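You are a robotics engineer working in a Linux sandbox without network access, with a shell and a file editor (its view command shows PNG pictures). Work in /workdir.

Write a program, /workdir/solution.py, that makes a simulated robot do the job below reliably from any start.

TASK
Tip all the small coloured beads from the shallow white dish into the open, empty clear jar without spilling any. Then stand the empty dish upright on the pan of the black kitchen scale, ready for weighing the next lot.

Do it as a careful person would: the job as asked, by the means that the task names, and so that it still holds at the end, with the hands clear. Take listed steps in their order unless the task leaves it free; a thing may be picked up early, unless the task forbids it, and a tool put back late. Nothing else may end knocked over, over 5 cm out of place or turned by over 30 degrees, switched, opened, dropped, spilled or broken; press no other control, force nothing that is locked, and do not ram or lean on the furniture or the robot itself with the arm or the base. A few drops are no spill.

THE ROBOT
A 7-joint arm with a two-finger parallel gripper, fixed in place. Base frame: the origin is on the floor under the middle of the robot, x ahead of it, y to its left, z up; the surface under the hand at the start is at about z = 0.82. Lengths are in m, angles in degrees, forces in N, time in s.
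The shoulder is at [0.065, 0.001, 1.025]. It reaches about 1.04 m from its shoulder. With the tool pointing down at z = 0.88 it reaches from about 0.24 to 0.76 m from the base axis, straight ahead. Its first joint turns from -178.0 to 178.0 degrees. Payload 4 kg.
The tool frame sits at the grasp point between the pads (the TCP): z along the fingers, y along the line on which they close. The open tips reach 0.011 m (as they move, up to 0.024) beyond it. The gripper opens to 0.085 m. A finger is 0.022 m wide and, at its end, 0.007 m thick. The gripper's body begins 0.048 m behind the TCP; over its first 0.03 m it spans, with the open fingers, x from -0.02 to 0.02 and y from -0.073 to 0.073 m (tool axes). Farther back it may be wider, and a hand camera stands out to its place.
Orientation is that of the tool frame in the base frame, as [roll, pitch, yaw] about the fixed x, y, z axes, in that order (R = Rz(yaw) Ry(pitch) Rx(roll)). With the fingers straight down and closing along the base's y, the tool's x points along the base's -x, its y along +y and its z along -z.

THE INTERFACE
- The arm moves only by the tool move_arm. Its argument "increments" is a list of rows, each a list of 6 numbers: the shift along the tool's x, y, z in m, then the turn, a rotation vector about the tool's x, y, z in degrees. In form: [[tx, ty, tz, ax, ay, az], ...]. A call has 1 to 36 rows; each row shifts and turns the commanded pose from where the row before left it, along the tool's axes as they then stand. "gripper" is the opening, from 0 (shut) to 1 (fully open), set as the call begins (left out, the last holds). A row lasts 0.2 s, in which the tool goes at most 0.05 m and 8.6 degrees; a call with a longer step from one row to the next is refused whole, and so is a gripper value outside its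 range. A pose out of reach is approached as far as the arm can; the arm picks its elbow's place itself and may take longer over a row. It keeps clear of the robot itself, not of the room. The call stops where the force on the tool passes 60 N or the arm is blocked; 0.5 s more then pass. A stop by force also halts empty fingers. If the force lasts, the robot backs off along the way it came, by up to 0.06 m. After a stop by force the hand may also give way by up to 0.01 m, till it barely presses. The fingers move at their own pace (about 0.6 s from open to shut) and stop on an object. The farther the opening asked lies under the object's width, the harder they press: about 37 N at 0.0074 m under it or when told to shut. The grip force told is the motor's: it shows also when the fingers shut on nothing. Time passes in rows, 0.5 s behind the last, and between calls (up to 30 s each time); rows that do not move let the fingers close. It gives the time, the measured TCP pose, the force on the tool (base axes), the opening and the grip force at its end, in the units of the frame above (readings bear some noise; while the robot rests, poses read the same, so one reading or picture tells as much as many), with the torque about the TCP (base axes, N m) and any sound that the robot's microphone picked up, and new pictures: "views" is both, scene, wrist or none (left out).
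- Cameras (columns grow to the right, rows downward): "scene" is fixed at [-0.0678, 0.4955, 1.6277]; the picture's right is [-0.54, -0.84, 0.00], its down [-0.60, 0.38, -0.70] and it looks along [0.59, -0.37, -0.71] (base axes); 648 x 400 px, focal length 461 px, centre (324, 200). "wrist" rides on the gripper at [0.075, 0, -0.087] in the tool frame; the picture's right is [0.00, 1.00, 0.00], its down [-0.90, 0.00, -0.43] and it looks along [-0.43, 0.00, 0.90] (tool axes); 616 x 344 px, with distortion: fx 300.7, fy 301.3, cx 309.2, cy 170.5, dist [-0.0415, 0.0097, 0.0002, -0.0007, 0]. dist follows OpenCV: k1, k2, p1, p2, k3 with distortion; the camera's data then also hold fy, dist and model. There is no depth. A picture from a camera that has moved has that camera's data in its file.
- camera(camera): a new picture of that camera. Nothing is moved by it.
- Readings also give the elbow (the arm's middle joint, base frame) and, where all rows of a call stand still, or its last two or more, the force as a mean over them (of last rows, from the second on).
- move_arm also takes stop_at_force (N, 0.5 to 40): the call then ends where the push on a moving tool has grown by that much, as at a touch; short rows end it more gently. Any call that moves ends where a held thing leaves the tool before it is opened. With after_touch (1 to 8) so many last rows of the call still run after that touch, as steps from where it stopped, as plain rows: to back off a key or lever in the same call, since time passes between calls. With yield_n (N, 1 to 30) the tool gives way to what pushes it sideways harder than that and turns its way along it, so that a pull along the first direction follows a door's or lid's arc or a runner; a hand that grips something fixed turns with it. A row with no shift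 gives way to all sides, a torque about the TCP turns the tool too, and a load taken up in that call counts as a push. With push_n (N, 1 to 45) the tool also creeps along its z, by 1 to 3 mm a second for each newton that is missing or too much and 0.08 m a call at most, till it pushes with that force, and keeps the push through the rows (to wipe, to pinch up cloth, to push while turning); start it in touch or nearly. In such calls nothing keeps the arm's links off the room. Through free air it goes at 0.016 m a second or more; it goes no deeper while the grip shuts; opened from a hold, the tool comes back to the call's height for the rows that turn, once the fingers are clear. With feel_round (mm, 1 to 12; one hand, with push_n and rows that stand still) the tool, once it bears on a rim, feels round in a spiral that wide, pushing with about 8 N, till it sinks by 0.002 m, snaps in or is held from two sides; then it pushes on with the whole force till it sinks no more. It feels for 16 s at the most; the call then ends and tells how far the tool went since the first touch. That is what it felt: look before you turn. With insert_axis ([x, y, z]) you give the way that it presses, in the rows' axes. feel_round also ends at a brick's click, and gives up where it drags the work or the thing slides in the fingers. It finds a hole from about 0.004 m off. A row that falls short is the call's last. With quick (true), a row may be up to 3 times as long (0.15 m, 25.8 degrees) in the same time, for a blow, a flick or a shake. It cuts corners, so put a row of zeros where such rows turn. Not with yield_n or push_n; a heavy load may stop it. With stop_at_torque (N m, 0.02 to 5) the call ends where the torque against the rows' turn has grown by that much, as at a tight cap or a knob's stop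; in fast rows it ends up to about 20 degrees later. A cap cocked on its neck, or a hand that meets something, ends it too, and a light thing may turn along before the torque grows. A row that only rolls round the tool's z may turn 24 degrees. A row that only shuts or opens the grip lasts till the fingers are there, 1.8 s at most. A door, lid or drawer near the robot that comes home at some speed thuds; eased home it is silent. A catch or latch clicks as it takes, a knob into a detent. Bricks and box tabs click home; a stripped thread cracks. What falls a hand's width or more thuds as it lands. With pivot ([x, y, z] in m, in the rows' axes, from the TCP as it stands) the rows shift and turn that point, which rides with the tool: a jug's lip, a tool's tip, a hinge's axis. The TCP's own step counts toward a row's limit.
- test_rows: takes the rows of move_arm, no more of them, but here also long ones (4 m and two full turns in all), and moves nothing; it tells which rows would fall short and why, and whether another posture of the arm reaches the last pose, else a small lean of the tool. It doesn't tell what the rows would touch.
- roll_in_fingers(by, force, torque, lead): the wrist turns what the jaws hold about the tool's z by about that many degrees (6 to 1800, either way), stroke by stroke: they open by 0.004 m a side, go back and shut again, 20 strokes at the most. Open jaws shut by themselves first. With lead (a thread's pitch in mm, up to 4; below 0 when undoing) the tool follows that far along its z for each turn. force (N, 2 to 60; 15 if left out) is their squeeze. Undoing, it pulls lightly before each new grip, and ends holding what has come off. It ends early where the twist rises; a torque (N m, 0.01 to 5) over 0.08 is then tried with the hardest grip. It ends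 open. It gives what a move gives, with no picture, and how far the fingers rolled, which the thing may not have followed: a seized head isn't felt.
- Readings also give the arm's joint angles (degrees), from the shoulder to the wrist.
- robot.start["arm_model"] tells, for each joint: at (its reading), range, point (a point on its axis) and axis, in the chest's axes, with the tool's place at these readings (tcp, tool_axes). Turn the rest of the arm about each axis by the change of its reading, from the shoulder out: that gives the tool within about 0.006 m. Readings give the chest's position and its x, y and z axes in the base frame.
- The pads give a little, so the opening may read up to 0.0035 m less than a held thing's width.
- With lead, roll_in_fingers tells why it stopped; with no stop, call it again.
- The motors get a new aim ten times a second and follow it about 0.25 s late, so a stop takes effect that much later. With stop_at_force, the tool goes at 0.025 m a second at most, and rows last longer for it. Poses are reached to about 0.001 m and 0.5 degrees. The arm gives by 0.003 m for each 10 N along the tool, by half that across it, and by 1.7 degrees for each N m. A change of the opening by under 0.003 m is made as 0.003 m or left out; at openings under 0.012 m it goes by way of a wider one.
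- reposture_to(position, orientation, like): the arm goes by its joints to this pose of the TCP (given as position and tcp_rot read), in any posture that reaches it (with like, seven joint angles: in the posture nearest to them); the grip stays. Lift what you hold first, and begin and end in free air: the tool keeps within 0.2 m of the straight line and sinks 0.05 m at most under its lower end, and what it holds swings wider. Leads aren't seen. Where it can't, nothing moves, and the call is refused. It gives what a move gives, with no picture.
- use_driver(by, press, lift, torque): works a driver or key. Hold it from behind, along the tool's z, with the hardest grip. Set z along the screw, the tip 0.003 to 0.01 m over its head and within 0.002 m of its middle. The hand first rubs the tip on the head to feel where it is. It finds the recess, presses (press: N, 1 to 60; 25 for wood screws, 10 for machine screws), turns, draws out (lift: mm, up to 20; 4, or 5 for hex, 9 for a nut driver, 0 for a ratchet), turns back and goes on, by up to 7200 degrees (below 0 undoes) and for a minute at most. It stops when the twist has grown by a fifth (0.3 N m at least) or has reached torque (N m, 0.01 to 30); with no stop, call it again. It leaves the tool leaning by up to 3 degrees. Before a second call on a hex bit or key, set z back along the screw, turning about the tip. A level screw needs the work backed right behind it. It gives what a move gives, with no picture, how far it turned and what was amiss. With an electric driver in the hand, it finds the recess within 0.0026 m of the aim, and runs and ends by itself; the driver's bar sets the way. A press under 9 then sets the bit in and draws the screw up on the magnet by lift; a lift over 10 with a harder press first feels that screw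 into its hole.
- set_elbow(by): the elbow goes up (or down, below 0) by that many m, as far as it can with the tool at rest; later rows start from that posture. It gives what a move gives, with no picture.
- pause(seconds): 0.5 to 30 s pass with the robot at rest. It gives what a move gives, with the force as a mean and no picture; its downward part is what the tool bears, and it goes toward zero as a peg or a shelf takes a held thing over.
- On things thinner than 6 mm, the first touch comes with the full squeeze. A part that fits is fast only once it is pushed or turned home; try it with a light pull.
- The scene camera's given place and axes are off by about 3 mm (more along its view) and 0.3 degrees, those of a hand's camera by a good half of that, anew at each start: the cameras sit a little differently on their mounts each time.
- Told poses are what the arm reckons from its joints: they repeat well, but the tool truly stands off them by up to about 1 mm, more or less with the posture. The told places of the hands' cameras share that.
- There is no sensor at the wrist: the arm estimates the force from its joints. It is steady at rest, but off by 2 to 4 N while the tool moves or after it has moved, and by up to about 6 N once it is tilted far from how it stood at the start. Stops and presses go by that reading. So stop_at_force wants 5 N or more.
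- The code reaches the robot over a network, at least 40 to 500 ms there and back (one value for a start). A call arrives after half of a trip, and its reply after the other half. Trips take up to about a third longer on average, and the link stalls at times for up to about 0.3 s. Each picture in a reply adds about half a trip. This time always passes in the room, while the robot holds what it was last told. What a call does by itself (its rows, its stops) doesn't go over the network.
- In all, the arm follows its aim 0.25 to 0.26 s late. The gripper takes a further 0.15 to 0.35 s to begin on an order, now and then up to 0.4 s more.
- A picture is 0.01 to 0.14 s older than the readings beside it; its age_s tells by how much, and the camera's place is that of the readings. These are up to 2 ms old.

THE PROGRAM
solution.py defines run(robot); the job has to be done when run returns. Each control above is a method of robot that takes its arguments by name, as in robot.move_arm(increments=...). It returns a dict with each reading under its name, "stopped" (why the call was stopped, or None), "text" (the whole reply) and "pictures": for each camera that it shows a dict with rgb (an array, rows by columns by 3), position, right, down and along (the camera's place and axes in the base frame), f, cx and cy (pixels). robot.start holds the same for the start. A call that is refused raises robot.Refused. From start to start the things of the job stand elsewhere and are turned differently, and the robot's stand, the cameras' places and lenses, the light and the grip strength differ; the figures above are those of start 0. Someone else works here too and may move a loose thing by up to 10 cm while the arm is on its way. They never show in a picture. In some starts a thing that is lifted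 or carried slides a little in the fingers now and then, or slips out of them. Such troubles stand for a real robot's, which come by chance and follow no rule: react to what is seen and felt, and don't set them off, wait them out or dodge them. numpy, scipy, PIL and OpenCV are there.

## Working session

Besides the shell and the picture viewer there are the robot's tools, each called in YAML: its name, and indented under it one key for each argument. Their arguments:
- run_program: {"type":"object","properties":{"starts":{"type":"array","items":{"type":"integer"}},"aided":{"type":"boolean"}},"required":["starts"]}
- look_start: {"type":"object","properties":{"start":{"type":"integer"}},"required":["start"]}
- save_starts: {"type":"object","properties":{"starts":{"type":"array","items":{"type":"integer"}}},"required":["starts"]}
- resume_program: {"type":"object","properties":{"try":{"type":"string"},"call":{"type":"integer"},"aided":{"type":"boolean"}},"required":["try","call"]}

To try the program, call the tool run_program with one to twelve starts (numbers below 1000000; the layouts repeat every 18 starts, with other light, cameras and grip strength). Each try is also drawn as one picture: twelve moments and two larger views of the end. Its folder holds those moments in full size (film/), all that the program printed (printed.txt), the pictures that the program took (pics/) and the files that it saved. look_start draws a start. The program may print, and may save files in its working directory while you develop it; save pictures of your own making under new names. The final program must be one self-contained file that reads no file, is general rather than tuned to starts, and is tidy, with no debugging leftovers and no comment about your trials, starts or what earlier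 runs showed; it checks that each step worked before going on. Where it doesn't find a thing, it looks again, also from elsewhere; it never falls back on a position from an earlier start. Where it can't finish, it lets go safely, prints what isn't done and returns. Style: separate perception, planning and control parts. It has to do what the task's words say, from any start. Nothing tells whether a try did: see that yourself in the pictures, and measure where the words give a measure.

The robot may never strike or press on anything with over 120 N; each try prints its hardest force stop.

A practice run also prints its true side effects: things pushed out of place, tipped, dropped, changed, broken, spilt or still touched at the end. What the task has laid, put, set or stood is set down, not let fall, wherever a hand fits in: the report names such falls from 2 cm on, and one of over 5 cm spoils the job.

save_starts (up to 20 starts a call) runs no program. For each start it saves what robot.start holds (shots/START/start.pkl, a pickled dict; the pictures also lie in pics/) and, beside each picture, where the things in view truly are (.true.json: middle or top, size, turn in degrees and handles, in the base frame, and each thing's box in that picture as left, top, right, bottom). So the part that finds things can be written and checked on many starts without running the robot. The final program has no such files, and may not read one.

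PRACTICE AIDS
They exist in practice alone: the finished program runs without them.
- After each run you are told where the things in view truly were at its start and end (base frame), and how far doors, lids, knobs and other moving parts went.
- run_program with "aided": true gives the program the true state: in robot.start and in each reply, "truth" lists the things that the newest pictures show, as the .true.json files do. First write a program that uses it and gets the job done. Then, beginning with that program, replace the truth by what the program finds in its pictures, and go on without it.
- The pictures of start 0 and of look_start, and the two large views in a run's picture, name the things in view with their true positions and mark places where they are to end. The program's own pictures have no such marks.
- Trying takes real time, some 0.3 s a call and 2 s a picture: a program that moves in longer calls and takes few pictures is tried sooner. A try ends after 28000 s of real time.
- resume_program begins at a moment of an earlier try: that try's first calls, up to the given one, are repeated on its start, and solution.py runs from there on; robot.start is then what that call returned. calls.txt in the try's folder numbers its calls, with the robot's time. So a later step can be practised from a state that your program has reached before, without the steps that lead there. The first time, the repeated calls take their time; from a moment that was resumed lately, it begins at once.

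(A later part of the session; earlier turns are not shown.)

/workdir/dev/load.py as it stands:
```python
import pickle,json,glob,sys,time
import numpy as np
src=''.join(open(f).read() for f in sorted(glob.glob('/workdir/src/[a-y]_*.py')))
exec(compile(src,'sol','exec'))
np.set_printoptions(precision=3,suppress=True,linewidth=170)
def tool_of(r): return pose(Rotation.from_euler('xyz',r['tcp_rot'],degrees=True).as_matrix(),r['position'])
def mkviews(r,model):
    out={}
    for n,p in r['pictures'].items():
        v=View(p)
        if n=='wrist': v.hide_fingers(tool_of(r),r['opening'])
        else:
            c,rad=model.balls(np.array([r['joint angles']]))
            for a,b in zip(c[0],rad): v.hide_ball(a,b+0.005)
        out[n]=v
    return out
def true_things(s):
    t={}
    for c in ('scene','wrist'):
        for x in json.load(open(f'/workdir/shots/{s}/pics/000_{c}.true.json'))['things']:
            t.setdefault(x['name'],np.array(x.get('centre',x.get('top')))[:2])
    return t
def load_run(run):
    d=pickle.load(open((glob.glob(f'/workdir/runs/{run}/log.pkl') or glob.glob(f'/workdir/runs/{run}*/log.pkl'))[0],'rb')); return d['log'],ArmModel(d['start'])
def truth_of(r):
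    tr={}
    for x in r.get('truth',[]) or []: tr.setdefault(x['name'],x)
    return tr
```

```bash
cd /workdir && cat src/e_control.py src/f_job.py src/z_log.py; cat dev/q1.py
```

```text
# =============================================================== control

# Paces: the most that the tool shifts and turns in one row.
BRISK, STEADY, GENTLE, CREEPING, POURING = (0.04, 7.0), (0.024, 5.0), (0.008, 2.0), (0.002, 1.0), (0.002, 0.5)
MAX_ROWS = 36
STILL = [0.0] * 6


def rows_through(start, poses):
    """The increments that take the tool from the start through the poses."""
    steps = np.linalg.inv(np.array([start, *poses[:-1]])) @ np.array(poses)
    return np.hstack([steps[:, :3, 3], Rotation.from_matrix(steps[:, :3, :3]).as_rotvec(degrees=True)]).tolist()


def paced(start, legs, pace):
    """Poses along the legs, one for each row, in batches that each ease in and out."""
    marks = np.array([start] + [leg(part) for leg in legs for part in np.linspace(0, 1, 25)])
    distance, angle = gap_between(marks[:-1], marks[1:])
    effort = np.cumsum(np.r_[0, np.maximum(distance / pace[0], angle / pace[1]) + 1e-6])
    batches = int(np.ceil(effort[-1] / (MAX_ROWS - 2)))
    rows = np.arange(int(np.ceil(effort[-1] / batches)) + 2)
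    ramp = np.cumsum(np.minimum(np.minimum(rows + 1, rows[::-1] + 1), 3))
    for batch in range(batches):
        index = np.interp((batch + ramp / ramp[-1]) * effort[-1] / batches, effort, np.arange(len(marks)))
        before = np.minimum(index.astype(int), len(marks) - 2)
        yield blend(marks[before], marks[before + 1], (index - before)[:, None])


class Arm:
    """Moves the tool, and keeps the robot's last readings."""

    def __init__(self, robot):
        self.robot, self.model = robot, ArmModel(robot.start)
        self.note(robot.start)

    def note(self, reply, aim=None):
        """Takes in a reply. The next rows count from halfway between the aim and the measured pose."""
        self.tool = pose(Rotation.from_euler('xyz', reply['tcp_rot'], degrees=True).as_matrix(), reply['position'])
        self.joints, self.opening = np.array(reply['joint angles']), reply['opening']
        self.aim = self.tool if aim is None or reply['stopped'] else blend(aim, self.tool, 0.5)

    def move(self, pace, *legs, **options):
        """Follows the legs. With stop_at_force, tells whether a touch ended the move."""
        for poses in paced(self.aim, legs, pace):
            reply = self.robot.move_arm(increments=rows_through(self.aim, poses), **options)
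            self.note(reply, poses[-1])
            if reply['stopped'] and 'stop_at_force' in options:
                return True
            distance, angle = gap_between(self.tool, poses[-1])
            if reply['stopped'] or distance > 0.008 or angle > 3:
                self.aim = self.tool
                raise Trouble(reply['stopped'] or 'the arm fell short of a pose')
        return False

    def go(self, pace, target, **options):
        return self.move(pace, straight(self.aim, target), **options)

    def set_opening(self, opening):
        self.note(self.robot.move_arm(increments=[STILL] * 3, gripper=opening / MAX_OPENING), self.aim)

    def take_posture(self, target, like):
        """Goes to the target in the posture nearest to those joint angles; tells whether it could."""
        try:
            self.note(self.robot.reposture_to(
                position=target[:3, 3].tolist(), like=[float(angle) for angle in like],
                orientation=Rotation.from_matrix(target[:3, :3]).as_euler('xyz', degrees=True).tolist()))
        except self.robot.Refused:
            return False
        return True

    def first_feasible(self, options, purpose):
        """The best option whose route the robot itself finds within its reach."""
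        for option in options[:6]:
            route = option.route[::-1][::1 + len(option.route) // MAX_ROWS][::-1]
            if 'would fall short' not in self.robot.test_rows(increments=rows_through(self.aim, route)):
                return option.choice
        raise Trouble(f'there is no safe way to {purpose}')

    def views(self, cameras='both'):
        """New pictures, by camera, with the robot's own parts masked."""
        reply = self.robot.move_arm(increments=[STILL], views=cameras)
        self.note(reply, self.aim)
        views = {name: View(picture) for name, picture in reply['pictures'].items()}
        views['wrist'].hide_fingers(self.tool, self.opening)
        if 'scene' in views:
            centres, radii = self.model.balls(self.joints[None])
            for centre, radius in zip(centres[0], radii):
                views['scene'].hide_ball(centre, radius + 0.005)
        return views


# =============================================================== the job

APPROACH_OPENING = 0.030
PINCH_OPENINGS = (0.0012, 0.011)   # what the fingers read with the wall between them
LEAST_DEPTH = 0.011                # of the pads on the wall, for a pour
MAX_ASKEW = 6.0                    # of the heap to the way of the pour
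TOUCH_FORCE = 6.0
POUR_STOPS = (72, 82, 90, 96, 102, 108, 114, 121, 129, 138, FULL_TILT)   # tilts at which the aim is checked
DOUBT = {'dish': 0.008, 'jar': 0.008, 'shut_jar': 0.02, 'pan': 0.015}    # of a thing seen in passing
ATTEMPTS, MAX_TURNS, MAX_POURS, ROUNDS = 4, 3, 3, 16


class Job:
    """The steps of the task, each checked before the next."""

    def __init__(self, robot):
        self.arm, self.room = Arm(robot), Room()
        self.middle = None              # of the working area
        self.grip = self.seat = None    # while the dish is held
        self.surveyed = self.emptied = self.on_pan = False
        self.turns = self.pours = 0

    # ----------------------------------------------------------- looking

    def observe(self, subject=None, cameras='both'):
        """Updates the grip and the room from new pictures; gives what the hand's camera found, and the views."""
        views = self.arm.views(cameras)
        found = self.observe_standing_dish(views, subject) if self.grip is None else self.observe_held_dish(views)
        for name, find in (('jar', find_jar), ('shut_jar', find_shut_jar), ('pan', find_scale)):
            found |= self.track(name, find, views, subject)
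        return found, views

    def track(self, name, find, views, subject):
        """The subject is measured anew. Other things, seen less well, change only if they have clearly moved."""
        last = getattr(self.room, name)
        near, half = (self.middle, 0.6) if last is None else (last, 0.14)
        for camera in sorted(views, reverse=True):
            place = find(views[camera], near, half) if views[camera].steepness(at_height(near, 0.06)) > 30 else None
            if place is not None:
                doubt = 0.03 if camera == 'scene' else 0.0 if name == subject else DOUBT[name]
                if last is None or np.linalg.norm(place - last) > doubt:
                    setattr(self.room, name, place)
                return {name} if camera == 'wrist' else set()
        return set()

    def observe_standing_dish(self, views, subject):
        """Finds the dish on the table or on the scale and looks at the beads in it; then masks it."""
        room = self.room

        def find(view, near, half):
            for height in (DISH_HEIGHT, DISH_HEIGHT + SCALE_HEIGHT):
                place = find_dish(view, near, half, height)
                if place is not None and room.rim_height(place) == height:
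                    return place

        found = self.track('dish', find, views, subject)
        if room.dish is None:
            return found
        dish = pose(position=room.standing(room.dish, 0.0)[:3])
        if subject in found:
            room.heap = find_heap(views['wrist'], dish)
        return found | self.look_into_dish(views, dish)

    def observe_held_dish(self, views):
        """Measures how the dish sits in the fingers and looks for beads in it; then masks it."""
        self.require_hold()
        seat = find_seat(views['wrist'], self.arm.tool, side_of(self.grip), self.seat)
        if seat is not None:
            self.seat, self.grip = seat, regripped(self.grip, seat)
        found = set() if seat is None else {'grip'}
        return found | self.look_into_dish(views, self.arm.tool @ np.linalg.inv(self.grip))

    @staticmethod
    def look_into_dish(views, dish):
        found = {'beads'} if beads_in(views['wrist'], dish) else set()
        for view in views.values():
            view.hide(carried(dish, 1.03 * dish_outline(32)))
        return found

    def look_at(self, place, distance, subject=None):
        arm = self.arm
        options = plan_look(arm.model, self.room, arm.tool, arm.joints, at_height(place, 0.04), distance)
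        arm.go(BRISK, arm.first_feasible(options, 'look from above'))
        return self.observe(subject)

    def locate(self, name, distance):
        """Finds a thing with the empty hand's camera: from close by, else from elsewhere over the table."""
        aside = 0.22 * level(heading_of(self.middle) + 90)[:2]
        for spot in (self.middle, self.middle + aside, self.middle - aside, None):
            if getattr(self.room, name) is not None:
                found, views = self.look_at(getattr(self.room, name), distance, name)
                if name in found:
                    return found, views
                setattr(self.room, name, None)
            if spot is not None:
                self.look_at(spot, 0.42)
        raise Trouble(f'the {name} is nowhere to be seen')

    def survey(self):
        """Takes a handy posture over the table and finds the things and the walls."""
        if self.middle is None:
            scene = View(self.arm.robot.start['pictures']['scene'])
            aim = (scene.origin + scene.axes[2] * (TABLE_Z - scene.origin[2]) / scene.axes[2, 2])[:2]
            seen = [find(scene, aim, 0.6) for find in (find_jar, find_dish, find_scale)]
            self.middle = 0.53 * unit(np.mean([place[:2] for place in seen if place is not None] or [aim], 0))
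        self.arm.take_posture(looking_at(at_height(self.middle, 0), 0.5, 0.0, 75.0),
                              (heading_of(self.middle), 0, 0, 90, 0, 60, 0))
        self.room = Room()
        found, views = self.observe()
        views = list(views.values())
        self.map_surroundings(views)
        for name in ('pan', 'jar'):
            if name not in found:
                views.append(self.locate(name, 0.42)[1]['wrist'])
                self.map_surroundings(views)
        self.surveyed = True

    def map_surroundings(self, views):
        room = self.room
        room.bottle = find_bottle(views, self.middle, 0.7)
        things = [at[:2] for at in (room.dish, room.jar, room.pan, room.shut_jar, room.bottle) if at is not None]
        room.walls = find_table_edges(views, things or [self.middle])

    def inspect_dish(self):
        """Looks down into the standing dish: is it empty, and on the pan?"""
        found = self.locate('dish', 0.30)[0]
        self.emptied = self.pours > 0 and 'beads' not in found
        self.on_pan = np.linalg.norm(self.room.dish - self.room.pan) < 0.025

    def moved_since(self, earlier, names):
        pairs = [(getattr(earlier, name), getattr(self.room, name)) for name in names]
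        return any(np.linalg.norm(a - b) > 0.015 for a, b in pairs if a is not None and b is not None)

    # ------------------------------------------------------------ taking

    def require_hold(self):
        if not PINCH_OPENINGS[0] < self.arm.opening < PINCH_OPENINGS[1]:
            self.grip = None
            raise Trouble('the dish is not between the fingers')

    def take_dish(self):
        """Lifts the dish level. If its heap cannot be poured lengthwise, only turns the dish where it stands."""
        arm, room = self.arm, self.room
        options = plan_pick(arm.model, room, arm.tool, arm.joints, self.must_pour())
        grip, heading, lip = arm.first_feasible(options, 'take the dish')
        askew = 0.0 if lip is None or room.heap is None else wrapped(lip - room.heap)
        if abs(askew) > MAX_ASKEW and self.turns < MAX_TURNS:
            self.turns += 1
            options = plan_turn(arm.model, room, arm.tool, arm.joints, askew)
            self.turn_dish(*arm.first_feasible(options, 'turn the dish'))
        else:
            self.grasp(grip, heading)
            self.lift(CARRY_HEIGHT, STEADY)

    def turn_dish(self, grip, heading, by):
        self.grasp(grip, heading)
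        start = stance_of(self.arm.aim, self.grip)
        self.arm.move(STEADY, carrying(start, stance(start[:3], start[3] + by), self.grip))
        self.observe(cameras='wrist')
        self.release(self.room.dish)

    def grasp(self, grip, heading):
        """Pinches the dish's wall and raises the dish just clear of its place."""
        arm, room = self.arm, self.room
        planned = replace(room)

        def legs():
            return approach_legs(holding(room.standing(room.dish, heading), grip))

        for pace, part, opening in ((BRISK, 0.0, MAX_OPENING), (STEADY, 1.0, APPROACH_OPENING)):
            arm.go(pace, legs()[0](part), gripper=opening / MAX_OPENING)
            if 'dish' not in self.observe()[0] or self.moved_since(planned, ('dish', 'jar', 'shut_jar')):
                raise Trouble('things are not where they were')
        if arm.move(GENTLE, legs()[1], stop_at_force=TOUCH_FORCE):
            raise Trouble('the fingers met something on their way to the wall')
        arm.set_opening(0.0)
        self.grip, self.seat, self.on_pan = grip, SEAT, False
        self.lift(room.rim_height(room.dish) + HOVER, GENTLE)

    def lift(self, height, pace):
        self.require_hold()
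        self.hold_level(self.room.dish, height, pace)
        if 'grip' not in self.observe(cameras='wrist')[0]:
            raise Trouble('the dish is not seen in the hand')

    def hold_level(self, spot, height, pace):
        start = stance_of(self.arm.aim, self.grip)
        self.arm.move(pace, carrying(start, stance(at_height(spot, height), start[3]), self.grip))

    # ----------------------------------------------------------- pouring

    def must_pour(self):
        return not self.emptied and self.pours < MAX_POURS

    def pour(self):
        """Empties the dish into the jar, and starts anew if the jar has moved or beads stay behind."""
        arm, room = self.arm, self.room
        for _ in range(ATTEMPTS):
            options = plan_pour(arm.model, room, arm.aim, arm.joints, self.grip)
            self.grip, start, heading = arm.first_feasible(options, 'pour')
            planned = replace(room)
            arm.move(STEADY, *legs_to_jar(start, room.jar, heading, self.grip))
            self.observe('jar')
            if self.seat[0] < LEAST_DEPTH:
                raise Trouble('the dish has slid too far in the fingers')
            if not self.moved_since(planned, ('jar', 'shut_jar')):
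                self.pours += self.tip(heading)
            found = self.observe()[0]
            self.emptied = self.pours > 0 and 'beads' not in found
            if not self.must_pour():
                return
        raise Trouble('the jar is not seen under the dish')

    def tip(self, heading):
        """Tips the dish slowly about its lip over the jar and rights it again; tells whether it went all the way."""
        arm, room = self.arm, self.room
        jar, tilt, planned = room.jar, READY_TILT, replace(room)
        arm.move(STEADY, final_approach(jar, heading, self.grip))
        try:
            for stop in POUR_STOPS:
                found = self.observe('jar', 'both')[0]
                if self.moved_since(planned, ('jar',)) or tilt < 90 and not {'jar', 'grip'} <= found:
                    return False
                jar = room.jar
                arm.move(POURING if 80 < stop < 140 else CREEPING, tipping(jar, heading, tilt, stop, self.grip))
                tilt = stop
            return True
        finally:
            self.require_hold()
            tilt = stance_of(arm.aim, self.grip)[4]
            arm.move(STEADY, tipping(jar, heading, tilt, READY_TILT, self.grip, lift=0.01),
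                     backward(final_approach(jar, heading, self.grip, lift=0.01)))

    # ------------------------------------------------------ setting down

    def set_down(self, name):
        """Stands the dish on the pan or at its own former place."""
        arm, room = self.arm, self.room
        for _ in range(ATTEMPTS):
            arm.go(STEADY, shifted(arm.aim, max(TABLE_Z + CARRY_HEIGHT - stance_of(arm.aim, self.grip)[2], 0) * UP))
            spot, start, planned = getattr(room, name), stance_of(arm.aim, self.grip), replace(room)
            heading = arm.first_feasible(plan_set_down(arm.model, room, arm.joints, start, self.grip, spot),
                                         'set the dish down')
            arm.move(STEADY, carrying(start, stance(at_height(spot, CARRY_HEIGHT), heading), self.grip))
            self.observe()
            if not self.moved_since(planned, ('pan',)):
                self.hold_level(spot, room.rim_height(spot) + 0.03, STEADY)
                self.observe()
            if not self.moved_since(planned, ('pan',)):
                break
        else:
            raise Trouble('the scale does not stay where it was seen')
        self.release(spot)

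    def release(self, spot):
        """Lowers the dish till it touches, lets go and draws the hand away."""
        arm, room = self.arm, self.room
        self.hold_level(spot, room.rim_height(spot) + 0.009, GENTLE)
        if not arm.go(CREEPING, shifted(arm.aim, -0.02 * UP), stop_at_force=TOUCH_FORCE):
            raise Trouble('the dish found nothing to stand on')
        room.dish, self.grip = spot, None
        arm.set_opening(APPROACH_OPENING)
        down, close_in = approach_legs(arm.aim)
        arm.move(GENTLE, backward(close_in))
        arm.move(STEADY, backward(down), gripper=1.0)

    # --------------------------------------------------------- the whole

    def advance(self):
        """Looks what is left to do and does it; tells whether nothing was left."""
        if self.grip is None:
            if not self.surveyed:
                self.survey()
            self.inspect_dish()
            if self.on_pan and not self.must_pour():
                return True
            self.take_dish()
            return False
        if self.must_pour():
            self.pour()
        self.set_down('pan')
        return False

    def recover(self):
        """Stands a held dish down again and raises the open hand, so that the job can be taken up afresh."""
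        arm = self.arm
        for name in ('dish', 'pan'):
            with suppress(Trouble):
                if self.grip is not None:
                    self.require_hold()
                    self.set_down(name)
        if self.grip is None:
            self.surveyed = False
            with suppress(Trouble):
                if PINCH_OPENINGS[0] < arm.opening < APPROACH_OPENING - 0.005:
                    arm.set_opening(APPROACH_OPENING)
                place = arm.aim[:3, 3]
                if place[2] < TABLE_Z + CARRY_HEIGHT:
                    arm.go(GENTLE, shifted(arm.aim, 0.04 * UP))
                    arm.go(STEADY, shifted(arm.aim, 0.08 * UP), gripper=1.0)
                high = at_height(place * min(1, 0.5 / np.linalg.norm(place[:2])), 0.33)
                arm.go(STEADY, pose(arm.aim[:3, :3], high), gripper=1.0)


def run(robot):
    job = Job(robot)
    for _ in range(ROUNDS):
        try:
            if job.advance():
                break
        except (Trouble, robot.Refused) as trouble:
            print(f'Trouble: {trouble}.')
            job.recover()
    for done, what in ((job.emptied, 'emptying the dish into the jar'), (job.on_pan, 'standing the dish on the pan')):
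        print(f'{"Done" if done else "Not done"}: {what}.')


import pickle, traceback, sys as _sys
_run = run
_lines = []
def _say(*a): _lines.append(' '.join(map(str, a)))
class _Spy:
    def __init__(s, robot):
        s._r = robot; s.start = robot.start; s.Refused = robot.Refused; s.log = []; s.last = robot.start; s.n = 0; s.truth = {}
    def __getattr__(s, name):
        f = getattr(s._r, name)
        def g(**kw):
            r = f(**kw); s.n += 1
            if name != 'test_rows': s.last = r
            elif 'would fall short' in r: _say('  test_rows:', r['text'][:200].replace('\n', ' '))
            if r.get('stopped') or 'out of reach' in r.get('text', ''):
                _say('  call', s.n, 't', r.get('t'), _sys._getframe(2).f_code.co_name, r.get('stopped'), r['position'], r['opening'], r['contact_force'], 'SHORT' * ('out of reach' in r['text']))
            if 'sound' in r.get('text', '') : _say('  call', s.n, [l for l in r['text'].split('\n') if 'sound' in l])
            return r
        return g
_observe = Job.observe
def _obs(self, *a, **k):
    spy = self.arm.robot; g0 = self.grip; r0 = replace(self.room)
    try:
        out = _observe(self, *a, **k)
    finally:
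        r = spy.last
        spy.log.append(dict(reply=r, grip=self.grip if self.grip is not None else None, seat=self.seat, room=r0, call=spy.n, by=_sys._getframe(1).f_code.co_name))
    tr = {}
    for x in r.get('truth', []) or []: tr.setdefault(x['name'], x)
    s = '%2d c%d t%.0f %s' % (len(spy.log) - 1, spy.n, r['t'], _sys._getframe(1).f_code.co_name)
    for n, tn in (('dish', 'sorting dish'), ('jar', 'bead jar'), ('pan', 'kitchen scale pan')):
        p = getattr(self.room, n)
        if n == 'dish' and self.grip is not None: continue
        s += ' ' + (n.upper() if n in out[0] else n)
        if p is None: s += '=None'
        elif tn in tr: s += '(%.1f,%.1f)' % tuple(1000 * (p[:2] - np.array(tr[tn].get('centre', tr[tn].get('top')))[:2]))
        elif getattr(r0, n) is not None: s += '[%.1f,%.1f]' % tuple(1000 * (p - getattr(r0, n))[:2])
    if self.room.shut_jar is not None and (r0.shut_jar is None or np.linalg.norm(r0.shut_jar - self.room.shut_jar) > 0.012): s += ' shut(%.3f,%.3f)' % tuple(self.room.shut_jar)
    if self.grip is not None:
        d = self.arm.tool @ np.linalg.inv(self.grip); tilt = np.degrees(np.arccos(np.clip(d[2, 2], -1, 1)))
        s += ' %s tilt %.1f dg(%.1f,%.1f) op %.1f' % ('GRIP' if 'grip' in out[0] else 'nogrip', tilt, 1000 * gap_between(np.linalg.inv(g0), np.linalg.inv(self.grip))[0], gap_between(g0, self.grip)[1], 1000 * r['opening'])
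        if 'sorting dish' in tr:
            s += ' err(%.1f,%.1f,%.1f;%.1f)' % (*(1000 * (d[:3, 3] - 0.0195 * d[:3, 2] - tr['sorting dish']['centre'])), tilt - tr['sorting dish'].get('tilt', 0))
        s += ' seat(%.0f,%.0f)' % (1000 * self.seat[0], self.seat[1])
    if 'beads' in out[0]: s += ' beads'
    _say(s)
    return out
Job.observe = _obs
_ff = Arm.first_feasible
def _first(self, options, purpose):
    c = _ff(self, options, purpose)
    if 'look' not in purpose:
        o = [o for o in options if o.choice is c][0]
        what = '' if 'set' in purpose else 'side %d b %.0f' % (side_of(c[0]), heading_of(c[0][:3, 3]))
        if purpose == 'pour' and _jobs[0].room.heap is not None: what += ' mis %.0f' % wrapped(c[1][3] - _jobs[0].room.heap)
        _say('  plan', purpose, what, 'h %.0f' % (c if 'set' in purpose else c[-1] if purpose == 'pour' else c[1]), 'by %.0f' % c[2] if 'turn' in purpose else '', 'merit %.2f' % o.merit, 'n', len(options), np.round(o.joints).astype(int), 'from', np.round(self.joints).astype(int))
    return c
Arm.first_feasible = _first
_jobs = []
_init = Job.__init__
def _newjob(self, robot):
    _init(self, robot); _jobs.append(self)
Job.__init__ = _newjob
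_recover = Job.recover
def _rec(self):
    _say('  RECOVER', repr(_sys.exc_info()[1])); _recover(self)
Job.recover = _rec
def run(robot):
    spy = _Spy(robot)
    try:
        _run(spy)
        _jobs[0].look_at(_jobs[0].room.jar, 0.25)
    except Exception: traceback.print_exc(file=_sys.stdout)
    open('trace.txt', 'w').write('\n'.join(_lines) + '\n')
    for e in spy.log:
        e['reply'] = dict(e['reply']); e['room'] = dict(e['room'].__dict__)
    pickle.dump(dict(log=spy.log, start={k: v for k, v in robot.start.items()}), open('log.pkl', 'wb'))
exec(open('/workdir/dev/load.py').read())
import os
exec(os.environ.get('SET',''))
oo=Trial.options
def op(self,ch,c=0.):
    r=oo(self,ch,c)
    for o in r:
        k=int(np.argmin(np.abs(self.joints-o.joints).sum(1)+1e-6*self.travel)); o.txt='m%.0f c%.3f h%.3f tr%.0f n%d'%(self.margin[k],self.clearance[k],self.headroom[k],self.travel[k],len(r))
    return r
Trial.options=op
def room_of(s):
    st=pickle.load(open(f'/workdir/shots/{s}/start.pkl','rb')); M=ArmModel(st); V=mkviews(st,M); T=true_things(s)
    yaw=[x for c in ('scene','wrist') for x in json.load(open(f'/workdir/shots/{s}/pics/000_{c}.true.json'))['things'] if x['name']=='sorting dish'][0]['yaw']
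    v=V['scene']; near=(v.origin+v.axes[2]*(TABLE_Z-v.origin[2])/v.axes[2][2])[:2]
    pk=find_shut_jar(v,near,0.6); b=find_bottle(V.values(),near,0.7)
    W=find_table_edges(V.values(),[T['bead jar'],T['sorting dish'],T['kitchen scale pan']]+[x for x in (pk,b) if x is not None])
    return M,Room(T['sorting dish'],yaw+277,np.r_[T['bead jar'],0],T['kitchen scale pan'],pk,b,W)
def plan_all(M,room):
    q=np.array([heading_of(room.dish),0,0,90,0,62,0.]); tool=M.forward(q[None])[0][0]
    t0=time.time(); P=plan_pick(M,room,tool,q,True)
    if not P: return 'none'
    o=P[0]; g,h,lip=o.choice; side=side_of(g); by=wrapped(lip-room.heap)
    if abs(by)>MAX_ASKEW:
        T=plan_turn(M,room,tool,q,by)
        if not T: return 'noturn %.0f'%by
        room.heap+=T[0].choice[2]
        return 'TURN %.0f/%.0f %s || '%(T[0].choice[2],by,T[0].txt)+plan_all(M,room)
    p=plan_pour(M,room,o.route[-1],o.joints,g)[0]; g2,s2,h2=p.choice
    ws=waiting_stance(room.jar,h2); q=p.joints[None]
    for x in p.route[::-1][:22]: q=M.track(q,x)
    d=plan_set_down(M,room,q[0],ws,g2,room.pan)
    return ' '.join(map(str,('mis %4.0f side %2d h %4.0f'%(wrapped(s2[3]-room.heap),side,h),o.txt,'| b %.0f h %.0f'%(heading_of(g2[:3,3]),h2),p.txt,'|',d and d[0].txt,'%.1fs'%(time.time()-t0))))
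if __name__=='__main__':
    for s in map(int,sys.argv[1:]): print(s,plan_all(*room_of(s)))
```

```bash
cd /workdir && sed -i "s/||'%(T\[0\].choice\[2\],by,T\[0\].txt)/||'%(T[0].choice[2],by,getattr(T[0],'txt',''))/; s/side,h),o.txt,/side,h),getattr(o,'txt',''),/" dev/q1.py && cat src/[a-z]_*.py > solution.py && cat dev/load.py && ls shots && (time python dev/q1.py 0 1 2 3 4 5 6 7 8 9 10 11 12 13 14 15 16 17)
```

```text
import pickle,json,glob,sys,time
import numpy as np
src=''.join(open(f).read() for f in sorted(glob.glob('/workdir/src/[a-y]_*.py')))
exec(compile(src,'sol','exec'))
np.set_printoptions(precision=3,suppress=True,linewidth=170)
def tool_of(r): return pose(Rotation.from_euler('xyz',r['tcp_rot'],degrees=True).as_matrix(),r['position'])
def mkviews(r,model):
    out={}
    for n,p in r['pictures'].items():
        v=View(p)
        if n=='wrist': v.hide_fingers(tool_of(r),r['opening'])
        else:
            c,rad=model.balls(np.array([r['joint angles']]))
            for a,b in zip(c[0],rad): v.hide_ball(a,b+0.005)
        out[n]=v
    return out
def true_things(s):
    t={}
    for c in ('scene','wrist'):
        for x in json.load(open(f'/workdir/shots/{s}/pics/000_{c}.true.json'))['things']:
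            t.setdefault(x['name'],np.array(x.get('centre',x.get('top')))[:2])
    return t
def load_run(run):
    d=pickle.load(open((glob.glob(f'/workdir/runs/{run}/log.pkl') or glob.glob(f'/workdir/runs/{run}*/log.pkl'))[0],'rb')); return d['log'],ArmModel(d['start'])
def truth_of(r):
    tr={}
    for x in r.get('truth',[]) or []: tr.setdefault(x['name'],x)
    return tr
0
1
10
100
101
102
103
104
105
106
107
108
109
11
110
111
112
113
114
115
116
117
12
13
14
15
16
17
2
3
4
5
6
7
8
9
0 mis    0 side  1 h  128  | b 101 h -108 m16 c0.041 h0.041 tr265 n25 | m10 c0.034 h0.058 tr280 n11 6.3s
1 mis    1 side  1 h   90  | b 139 h -63 m16 c0.041 h0.041 tr183 n14 | m46 c0.048 h0.058 tr68 n16 6.7s
2 TURN 29/74 m25 c0.009 h0.040 tr158 n3 || TURN 44/44 m6 c0.007 h0.040 tr219 n13 || mis    0 side  1 h   90  | b 141 h -45 m26 c0.040 h0.038 tr132 n19 | m40 c0.051 h0.058 tr69 n16 4.4s
3 mis    4 side -1 h  -30  | b -101 h -65 m15 c0.041 h0.041 tr340 n17 | m31 c0.048 h0.058 tr66 n19 4.9s
4 mis   -0 side  1 h  -60  | b 105 h -219 m16 c0.016 h0.036 tr196 n3 | m33 c0.095 h0.058 tr71 n18 7.1s
5 mis   -1 side  1 h  128  | b 105 h -102 m21 c0.041 h0.041 tr243 n24 | m22 c0.048 h0.058 tr234 n13 5.8s
6 mis   -1 side  1 h  112  | b 141 h -53 m29 c0.038 h0.037 tr188 n20 | m47 c0.079 h0.058 tr65 n19 7.0s
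7 mis   -0 side  1 h  -60  | b 121 h -415 m13 c0.041 h0.038 tr309 n9 | m23 c0.048 h0.058 tr62 n17 6.0s
8 TURN 63/63 m21 c0.033 h0.040 tr218 n25 || mis    0 side  1 h   82  | b 121 h 157 m15 c0.041 h0.041 tr335 n9 | m21 c0.086 h0.058 tr66 n17 6.5s
9 TURN 53/53 m15 c0.047 h0.040 tr202 n27 || mis    0 side  1 h   98  | b 141 h -88 m46 c0.041 h0.041 tr184 n16 | m20 c0.055 h0.058 tr152 n13 6.7s
10 TURN 46/46 m4 c0.007 h0.040 tr181 n18 || mis    0 side  1 h   68  | b 141 h -48 m24 c0.041 h0.041 tr164 n19 | m33 c0.048 h0.058 tr70 n16 5.1s
11 mis    2 side  1 h   45  | b 141 h -110 m38 c0.032 h0.041 tr150 n20 | m49 c0.056 h0.058 tr71 n14 5.5s
12 mis   -6 side -1 h   30  | b -141 h -435 m11 c0.027 h0.041 tr373 n7 | m12 c0.048 h0.058 tr84 n12 2.4s
13 mis   -1 side  1 h   82  | b 103 h -85 m15 c0.041 h0.041 tr176 n16 | m21 c0.048 h0.058 tr74 n10 5.5s
14 mis    2 side -1 h  -52  | b -101 h -37 m8 c0.041 h0.040 tr297 n13 | m20 c0.048 h0.058 tr83 n16 3.2s
15 mis    1 side  1 h  -90  | b 103 h -227 m19 c0.041 h0.041 tr182 n14 | m12 c0.048 h0.058 tr86 n10 5.2s
16 TURN 49/49 m23 c0.052 h0.040 tr165 n42 || mis    0 side  1 h   98  | b 141 h -78 m18 c0.041 h0.041 tr197 n26 | m49 c0.048 h0.058 tr67 n18 6.9s
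17 TURN 74/106 m10 c0.008 h0.040 tr303 n7 || mis    2 side  1 h   82  | b 141 h -63 m33 c0.041 h0.038 tr128 n22 | m26 c0.052 h0.058 tr165 n19 7.2s
real	2m35.118s
user	2m31.702s
sys	0m1.395s
```

run_program:
  starts: [38,44,45,46,52,53]
  aided: true

```text
start 38: the program ran to its end; ended at 182 s after 81 calls; force stops 0; side effects: none; picture: runs/017_start38/film.png
truly, at the start (base frame, m): sorting dish middle [0.286, 0.371, 0.841], turned -36.0 degrees; bead jar middle [0.433, 0.4, 0.869], turned -19.0 degrees; kitchen scale pan top [0.554, 0.06, 0.838], turned -45.0 degrees; kitchen scale tare button middle [0.52, -0.053, 0.839], slid to -0.0 (shut 0.0, open 0.002); kitchen scale middle [0.542, 0.047, 0.829], turned -45.0 degrees
truly, at the end (base frame, m): sorting dish middle [0.551, 0.064, 0.859], turned 1.0 degrees; bead jar middle [0.433, 0.4, 0.869], turned -19.0 degrees; kitchen scale pan top [0.554, 0.06, 0.838], turned -45.0 degrees; jar lid middle [0.372, 0.485, 0.914], turned -45.0 degrees; bead jar middle [0.372, 0.485, 0.869], turned -45.0 degrees; jar lid middle [0.657, 0.375, 0.827], turned -45.0 degrees; top craft chest drawer middle [0.531, 0.178, 0.696], slid to 0.0 (shut 0.0, open 0.373); kitchen scale middle [0.542, 0.047, 0.829], turned -45.0 degrees
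truly, parts that move: kitchen scale tare button slides from 0 (shut) to 2 (open) mm: -0 at the start, -0 to -0 on the way, -0 at the end; top craft chest drawer slides from 0 (shut) to 373 (open) mm: 0 at the start, 0 to 0 on the way, 0 at the end; spray bottle trigger turns from 0 (shut) to 20 (open) degrees: -0 at the start, -0 to -0 on the way, -0 at the end
Done: emptying the dish into the jar.
Done: standing the dish on the pan.

start 44: the program ran to its end; ended at 246 s after 102 calls; force stops 0; side effects: none; picture: runs/017_start44/film.png
truly, at the start (base frame, m): sorting dish middle [0.323, 0.452, 0.841], turned -13.0 degrees; bead jar middle [0.553, 0.434, 0.869], turned -103.0 degrees; kitchen scale pan top [0.67, 0.175, 0.838], turned -45.0 degrees
truly, at the end (base frame, m): sorting dish middle [0.667, 0.176, 0.859], turned 94.0 degrees; bead jar middle [0.553, 0.434, 0.869], turned -103.0 degrees; kitchen scale pan top [0.67, 0.175, 0.838], turned -45.0 degrees; jar lid middle [0.487, 0.601, 0.914], turned -45.0 degrees; jar lid middle [0.657, 0.375, 0.827], turned -45.0 degrees; bead jar middle [0.487, 0.601, 0.869], turned -45.0 degrees; kitchen scale middle [0.657, 0.162, 0.829], turned -45.0 degrees; top craft chest drawer middle [0.531, 0.178, 0.696], slid to 0.0 (shut 0.0, open 0.373); kitchen scale tare button middle [0.635, 0.062, 0.839], slid to -0.0 (shut 0.0, open 0.002)
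truly, parts that move: top craft chest drawer slides from 0 (shut) to 373 (open) mm: 0 at the start, 0 to 0 on the way, 0 at the end; kitchen scale tare button slides from 0 (shut) to 2 (open) mm: -0 at the start, -0 to -0 on the way, -0 at the end; second craft chest drawer slides from 0 (shut) to 373 (open) mm: 0 at the start, 0 to 0 on the way, 0 at the end; spray bottle trigger turns from 0 (shut) to 20 (open) degrees: -0 at the start, -0 to -0 on the way, -0 at the end
Done: emptying the dish into the jar.
Done: standing the dish on the pan.

start 45: the program ran to its end; ended at 196 s after 81 calls; force stops 0; side effects: none; picture: runs/017_start45/film.png
truly, at the start (base frame, m): sorting dish middle [0.365, 0.371, 0.841], turned -8.0 degrees; bead jar middle [0.598, 0.301, 0.869], turned -45.0 degrees; kitchen scale pan top [0.53, 0.175, 0.838], turned -45.0 degrees; jar lid middle [0.347, 0.6, 0.914], turned -45.0 degrees; bead jar middle [0.347, 0.6, 0.869], turned -45.0 degrees
truly, at the end (base frame, m): sorting dish middle [0.53, 0.173, 0.859], turned 72.0 degrees; bead jar middle [0.598, 0.301, 0.869], turned -45.0 degrees; kitchen scale pan top [0.53, 0.175, 0.838], turned -45.0 degrees; jar lid middle [0.622, 0.41, 0.827], turned -45.0 degrees; kitchen scale middle [0.517, 0.162, 0.829], turned -45.0 degrees; kitchen scale tare button middle [0.495, 0.062, 0.839], slid to -0.0 (shut 0.0, open 0.002); spray bottle trigger middle [0.837, 0.139, 1.045], turned to -0.0 degrees (shut 0.0, open 20.0); top craft chest drawer middle [0.496, 0.214, 0.696], slid to 0.0 (shut 0.0, open 0.373); spray bottle middle [0.863, 0.113, 0.955], turned -45.0 degrees; jar lid middle [0.347, 0.6, 0.914], turned -45.0 degrees; sponge middle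 [0.686, -0.049, 0.836]; bead jar middle [0.347, 0.6, 0.869], turned -45.0 degrees
truly, parts that move: kitchen scale tare button slides from 0 (shut) to 2 (open) mm: -0 at the start, -0 to -0 on the way, -0 at the end; top craft chest drawer slides from 0 (shut) to 373 (open) mm: 0 at the start, 0 to 0 on the way, 0 at the end; second craft chest drawer slides from 0 (shut) to 373 (open) mm: 0 at the start, 0 to 0 on the way, 0 at the end; spray bottle trigger turns from 0 (shut) to 20 (open) degrees: -0 at the start, -0 to -0 on the way, -0 at the end
Done: emptying the dish into the jar.
Done: standing the dish on the pan.

start 46: the program ran to its end; ended at 188 s after 81 calls; force stops 0; side effects: none; picture: runs/017_start46/film.png
truly, at the start (base frame, m): sorting dish middle [0.253, 0.315, 0.841], turned -31.0 degrees; bead jar middle [0.408, 0.361, 0.869], turned -43.0 degrees; kitchen scale pan top [0.518, 0.116, 0.838], turned -45.0 degrees; jar lid middle [0.335, 0.542, 0.914], turned -45.0 degrees; bead jar middle [0.335, 0.542, 0.869], turned -45.0 degrees; kitchen scale middle [0.505, 0.103, 0.829], turned -45.0 degrees; jar lid middle [0.622, 0.34, 0.827], turned -45.0 degrees
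truly, at the end (base frame, m): sorting dish middle [0.52, 0.114, 0.859], turned 0.0 degrees; bead jar middle [0.408, 0.361, 0.869], turned -43.0 degrees; kitchen scale pan top [0.518, 0.116, 0.838], turned -45.0 degrees; jar lid middle [0.335, 0.542, 0.914], turned -45.0 degrees; bead jar middle [0.335, 0.542, 0.869], turned -45.0 degrees; jar lid middle [0.622, 0.34, 0.827], turned -45.0 degrees; kitchen scale middle [0.505, 0.103, 0.829], turned -45.0 degrees
truly, parts that move: kitchen scale tare button slides from 0 (shut) to 2 (open) mm: -0 at the start, -0 to -0 on the way, -0 at the end; spray bottle trigger turns from 0 (shut) to 20 (open) degrees: -0 at the start, -0 to -0 on the way, -0 at the end
Done: emptying the dish into the jar.
Done: standing the dish on the pan.

start 52: the program ran to its end; ended at 190 s after 81 calls; force stops 0; side effects: none; picture: runs/017_start52/film.png
truly, at the start (base frame, m): sorting dish middle [0.405, 0.496, 0.841], turned -4.0 degrees; bead jar middle [0.41, 0.231, 0.869], turned -118.0 degrees; kitchen scale pan top [0.677, 0.183, 0.838], turned -45.0 degrees; jar lid middle [0.495, 0.608, 0.914], turned -45.0 degrees
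truly, at the end (base frame, m): sorting dish middle [0.675, 0.184, 0.859], turned 18.0 degrees; bead jar middle [0.41, 0.231, 0.869], turned -118.0 degrees; kitchen scale pan top [0.677, 0.183, 0.838], turned -45.0 degrees; kitchen scale middle [0.665, 0.17, 0.829], turned -45.0 degrees; kitchen scale tare button middle [0.643, 0.07, 0.839], slid to -0.0 (shut 0.0, open 0.002); top craft chest drawer middle [0.531, 0.178, 0.696], slid to 0.0 (shut 0.0, open 0.373); jar lid middle [0.657, 0.375, 0.827], turned -45.0 degrees; jar lid middle [0.495, 0.608, 0.914], turned -45.0 degrees; bead jar middle [0.495, 0.608, 0.869], turned -45.0 degrees
truly, parts that move: top craft chest drawer slides from 0 (shut) to 373 (open) mm: 0 at the start, 0 to 0 on the way, 0 at the end; kitchen scale tare button slides from 0 (shut) to 2 (open) mm: -0 at the start, -0 to -0 on the way, -0 at the end; spray bottle trigger turns from 0 (shut) to 20 (open) degrees: -0 at the start, -0 to -0 on the way, -0 at the end
Done: emptying the dish into the jar.
Done: standing the dish on the pan.

start 53: the program ran to its end; ended at 271 s after 101 calls; force stops 0; side effects: none; picture: runs/017_start53/film.png
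truly, at the start (base frame, m): sorting dish middle [0.37, 0.409, 0.841], turned -46.0 degrees; bead jar middle [0.542, 0.338, 0.869], turned -38.0 degrees; kitchen scale pan top [0.607, 0.113, 0.838], turned -45.0 degrees; kitchen scale middle [0.595, 0.1, 0.829], turned -45.0 degrees; kitchen scale tare button middle [0.573, 0.0, 0.839], slid to -0.0 (shut 0.0, open 0.002)
truly, at the end (base frame, m): sorting dish middle [0.606, 0.11, 0.859], turned 20.0 degrees; bead jar middle [0.542, 0.338, 0.869], turned -38.0 degrees; kitchen scale pan top [0.607, 0.113, 0.838], turned -45.0 degrees; jar lid middle [0.425, 0.538, 0.914], turned -45.0 degrees; jar lid middle [0.693, 0.41, 0.827], turned -45.0 degrees; bead jar middle [0.425, 0.538, 0.869], turned -45.0 degrees; kitchen scale middle [0.595, 0.1, 0.829], turned -45.0 degrees; top craft chest drawer middle [0.567, 0.214, 0.696], slid to 0.0 (shut 0.0, open 0.373); spray bottle trigger middle [0.907, 0.139, 1.045], turned to -0.0 degrees (shut 0.0, open 20.0)
truly, parts that move: kitchen scale tare button slides from 0 (shut) to 2 (open) mm: -0 at the start, -0 to -0 on the way, -0 at the end; top craft chest drawer slides from 0 (shut) to 373 (open) mm: 0 at the start, 0 to 0 on the way, 0 at the end; second craft chest drawer slides from 0 (shut) to 373 (open) mm: 0 at the start, 0 to 0 on the way, 0 at the end; spray bottle trigger turns from 0 (shut) to 20 (open) degrees: -0 at the start, -0 to -0 on the way, -0 at the end
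Done: emptying the dish into the jar.
Done: standing the dish on the pan.
```

```bash
cd /workdir && cat dev/heap.py; python dev/heap.py 017; for d in runs/017_*; do echo == $d; grep -E "plan|RECOVER|call " $d/trace.txt; done
```

```text
exec(open('/workdir/dev/zoom2.py').read().split("if __name__")[0])
# per run: heap before and after the first burst, the last look into the jar, and around it
rows=[]; runs=[r for a in sys.argv[1:] for r in sorted((x.split('/')[-1] for x in glob.glob(f'/workdir/runs/{a}'+'*'*('start' not in a))),key=lambda r:int(r.split('start')[1]))]
for run in runs:
    L,M=load_run(run); row=[]; tips=[i for i,e in enumerate(L) if e['by']=='tip']; H=200
    def tl(i): e=L[i]; return np.degrees(np.arccos((tool_of(e['reply'])@np.linalg.inv(e['grip']))[2,2]))
    for want in (90,108):
        if not tips: row.append(np.zeros((100,130,3),np.uint8)); continue
        i=min(tips[-12:],key=lambda i:abs(tl(i)-want)); e=L[i]; r=e['reply']; v=View(r['pictures']['wrist']); d=tool_of(r)@np.linalg.inv(e['grip'])
        d=dish_frame(d[:3,3],heading_of(d[:3,2]),tl(i))
        im=flat(v,d)[:100,55:185].copy(); cv2.putText(im,'%.0f'%tl(i),(2,96),0,0.4,(0,255,255),1); row.append(im)
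    row=[np.vstack(row)]; e=L[-1]; r=e['reply']; j=e['room']['jar']
    for cam,half in (('wrist',0.037),('wrist',0.14)):
        v=View(r['pictures'][cam]); p=v.project(at_height(j,0.01)); k=half*v.focal[0]/np.linalg.norm(v.origin-at_height(j,0.01))
        g=np.linspace(-k,k,H).astype(np.float32); X,Y=np.meshgrid(g+np.float32(p[0]),g+np.float32(p[1]))
        im=cv2.remap(v.rgb[...,::-1].astype(np.float32),X,Y,cv2.INTER_CUBIC)
        row.append(np.clip((im-0.25)*330 if half<0.1 else im*200,0,255).astype(np.uint8))
    im=np.hstack(row); cv2.putText(im,run,(134,12),0,0.45,(0,0,255),1); rows.append(im)
    print(run,*[l.strip().split(' merit')[0] for l in open(f'/workdir/runs/{run}/trace.txt') if 'plan pour' in l or 'RECOVER' in l or 'test_rows' in l], 'seat', np.round([e['seat'] for e in L if e['seat'] is not None][-1][:2]*[1000,1]) if tips else '')
while len(rows)%3: rows.append(np.zeros_like(rows[0]))
cv2.imwrite('/workdir/m.png',np.vstack([np.hstack(rows[k:k+3]) for k in range(0,len(rows),3)]))
017_start38 plan pour side 1 b 127 mis -1 h -64  seat [21. 39.]
017_start44 plan pour side -1 b -121 mis 0 h -468  seat [19. 40.]
017_start45 plan pour side 1 b 141 mis 1 h -92  seat [14. 23.]
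017_start46 plan pour side 1 b 141 mis 0 h -43  seat [20. 41.]
017_start52 plan pour side 1 b 141 mis 1 h -75  seat [21. 40.]
017_start53 plan pour side 1 b 141 mis 0 h -60  seat [20. 40.]
== runs/017_start38
  plan take the dish side 1 b 6 h 90  merit 3.09 n 17 [ 81  35 -10  82  46  88 -95] from [ 51  -2 -11 114   5  43 -12]
  plan turn the dish side 1 b 6 h 75 by 74 merit 0.62 n 16 [ 84   7 -10 125  66  43 -76] from [ 51  -2 -11 114   5  43 -12]
  call 19 t 47.4 go stopped in row 8: the force on the tool changed by as much as was asked; the commanded pose now lies on the row's line, as far along as the tool got [0.2352, 0.3969, 0.866] 0.0067 [-0.9, 0.1, -1.1] 
  plan take the dish side 1 b 6 h 75  merit 3.41 n 8 [ 90  41  14  70  30  92 -90] from [ 74  -3  11 114   7  43 -15]
  plan pour side 1 b 127 mis -1 h -64  merit 1.60 n 24 [ -2  69 -18  78 -73  94  -3] from [ 94  42  21  70  27  90 -88]
  plan set the dish down  h -84  merit 2.92 n 13 [ 48  47  35  61  19  86 -72] from [ 58  32  17  66  -8  78 -72]
  call 72 t 167.6 go stopped in row 8: the force on the tool changed by as much as was asked; the commanded pose now lies on the row's line, as far along as the tool got [0.5967, 0.1028, 0.884] 0.0067 [0.5, 1.0, 0.9] 
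== runs/017_start44
  plan take the dish side 1 b 6 h -82  merit 2.88 n 23 [ 17  49 -38  64 -12  94 147] from [ 51  10 -13 101   8  44 -14]
  plan turn the dish side -1 b -6 h -15 by -82 merit 2.08 n 75 [  27   46  -93  118  -95 -100   22] from [ 51  10 -13 101   8  44 -14]
  call 19 t 48.6 go stopped in row 9: the force on the tool changed by as much as was asked; the commanded pose now lies on the row's line, as far along as the tool got [0.3082, 0.3951, 0.8646] 0.0071 [-1.9, 0.4, 0.2] 
  plan take the dish side -1 b -6 h -15  merit 2.44 n 21 [  -9   77 -113  103 -108  -64  147] from [   9   47 -102  100 -112  -79  118]
  plan turn the dish side 1 b 6 h 165 by -79 merit 2.32 n 75 [  72   54  -34   50 -116 -107   90] from [   9   47 -102  100 -112  -79  118]
  call 39 t 90.6 go stopped in row 10: the force on the tool changed by as much as was asked; the commanded pose now lies on the row's line, as far along as the tool got [0.3197, 0.5113, 0.8644] 0.0071 [-0.7, 0.8, 0.3] 
  plan take the dish side -1 b -6 h -15  merit 4.10 n 22 [ -13   64  -99  103 -123  -48  158] from [   7   27  -80  101 -134  -57  134]
  plan pour side -1 b -121 mis 0 h -468  merit 1.41 n 3 [ -30   98  -74  120 -117   28   10] from [ -14   61  -95  102 -128  -45  161]
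  plan set the dish down  h 12  merit 2.76 n 15 [ -37   35  -74  105 -101  -41   83] from [  16   36  -56   75 -153  -82  -31]
  call 93 t 232.4 go stopped in row 10: the force on the tool changed by as much as was asked; the commanded pose now lies on the row's line, as far along as the tool got [0.6449, 0.1215, 0.8829] 0.0068 [-1.7, 0.8, -1.5] 
== runs/017_start45
  plan take the dish side 1 b 6 h 98  merit 3.40 n 24 [ 79  32  -1  87  47  74 -84] from [ 46   4  -8 108   6  43 -12]
  plan turn the dish side -1 b -6 h -38 by 53 merit 2.38 n 66 [ 19  41  -8  71 -38  83  82] from [ 46   4  -8 108   6  43 -12]
  call 19 t 46.9 go stopped in row 9: the force on the tool changed by as much as was asked; the commanded pose now lies on the row's line, as far along as the tool got [0.4258, 0.3824, 0.8659] 0.0071 [0.2, 2.2, 1.9] 
  plan take the dish side 1 b 6 h 90  merit 4.55 n 24 [ 84  36   9  80  40  77 -82] from [ 54   4   1 108   4  43  -9]
  plan pour side 1 b 141 mis 1 h -92  merit 2.18 n 20 [-22  67 -24  92 -89  83  21] from [ 91  36  20  81  34  74 -78]
  plan set the dish down  h -27  merit 2.87 n 21 [ 54  20  11  93  29  57 -31] from [ 39  24  17  78 -13  68 -64]
  call 72 t 183.3 go stopped in row 10: the force on the tool changed by as much as was asked; the commanded pose now lies on the row's line, as far along as the tool got [0.5012, 0.2313, 0.8886] 0.0041 [-0.1, -0.5, 0.0] 
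== runs/017_start46
  plan take the dish side 1 b 6 h 75  merit 3.46 n 15 [  72   36  -23   84   44   98 -110] from [ 52 -12  -9 122   4  45 -12]
  plan turn the dish side 1 b 6 h 60 by 54 merit 1.84 n 35 [ 79  21 -26 108  54  77 -97] from [ 52 -12  -9 122   4  45 -12]
  call 19 t 46.5 go stopped in row 9: the force on the tool changed by as much as was asked; the commanded pose now lies on the row's line, as far along as the tool got [0.2259, 0.3663, 0.8645] 0.0065 [1.4, 0.2, 2.7] 
  plan take the dish side 1 b 6 h 82  merit 5.35 n 14 [  76   32  -19   89   45   92 -106] from [  64    8  -22  104   30   74 -105]
  plan pour side 1 b 141 mis 0 h -43  merit 2.42 n 19 [-14  80 -47  70 -46  87 -10] from [  76   32  -20   90   46   92 -108]
  plan set the dish down  h -83  merit 2.83 n 18 [ 45  36   4  77  42  82 -85] from [ 34  22 -21  84   8  58 -53]
  call 72 t 173.9 go stopped in row 10: the force on the tool changed by as much as was asked; the commanded pose now lies on the row's line, as far along as the tool got [0.5506, 0.1649, 0.883] 0.0073 [0.3, 0.4, 2.3] 
== runs/017_start52
  plan take the dish side 1 b 6 h 90  merit 3.44 n 24 [ 82  55  14  42  33  90 -67] from [ 49  20 -11  87   9  48 -12]
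  plan turn the dish side -1 b -6 h -52 by 41 merit 2.83 n 77 [  0  50 -60  77   4  48  30] from [ 49  20 -11  87   9  48 -12]
  call 19 t 46.7 go stopped in row 9: the force on the tool changed by as much as was asked; the commanded pose now lies on the row's line, as far along as the tool got [0.4615, 0.4796, 0.8645] 0.0071 [-1.2, 0.1, 0.5] 
  plan take the dish side 1 b 6 h 90  merit 5.16 n 24 [ 78  55   2  41  42  93 -70] from [ 40  22 -25  86  17  49 -18]
  plan pour side 1 b 141 mis 1 h -75  merit 2.53 n 25 [-28  61 -12 110 -71  96  29] from [ 79  54   4  44  40  90 -72]
  plan set the dish down  h -65  merit 2.85 n 17 [ 42  47   4  55  44  75 -64] from [ 31  11  -9  98   8  55 -73]
  call 72 t 175.9 go stopped in row 10: the force on the tool changed by as much as was asked; the commanded pose now lies on the row's line, as far along as the tool got [0.6875, 0.2409, 0.8826] 0.0071 [-1.5, 1.3, 3.1] 
== runs/017_start53
  plan take the dish side 1 b 6 h 105  merit 2.77 n 20 [ 83  32   3  86  47  69 -78] from [ 47   8  -9 103   6  44 -11]
  plan turn the dish side 1 b 6 h 90 by 39 merit -4.55 n 7 [ 86  21   4 105  56  49 -71] from [ 47   8  -9 103   6  44 -11]
  call 19 t 53.8 go stopped in row 10: the force on the tool changed by as much as was asked; the commanded pose now lies on the row's line, as far along as the tool got [0.3295, 0.4507, 0.864] 0.0068 [-0.4, -3.3, 1.0] 
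  plan take the dish side 1 b 6 h 105  merit 3.19 n 20 [ 83  32   3  86  47  69 -78] from [ 47   8  -9 103   7  44 -12]
  plan turn the dish side 1 b 6 h -180 by 52 merit 2.03 n 26 [-21  39 -69 103 -10  51 117] from [ 47   8  -9 103   7  44 -12]
  call 39 t 100.7 go stopped in row 9: the force on the tool changed by as much as was asked; the commanded pose now lies on the row's line, as far along as the tool got [0.3428, 0.3595, 0.8638] 0.0072 [-1.7, -1.5, 2.0] 
  plan take the dish side 1 b 6 h 105  merit 4.83 n 24 [ 74  33 -12  85  54  74 -82] from [ 32  10 -27 102  13  44 -17]
  plan pour side 1 b 141 mis 0 h -60  merit 2.42 n 23 [-15  80 -38  59 -58  90 -11] from [ 81  32   0  86  48  70 -80]
  plan set the dish down  h -60  merit 2.89 n 20 [ 47  31  12  86  44  59 -66] from [ 34  21  -5  83   1  60 -53]
  call 92 t 253.7 go stopped in row 9: the force on the tool changed by as much as was asked; the commanded pose now lies on the row's line, as far along as the tool got [0.6141, 0.1685, 0.8827] 0.0072 [-1.3, -1.5, 0.9] 
```

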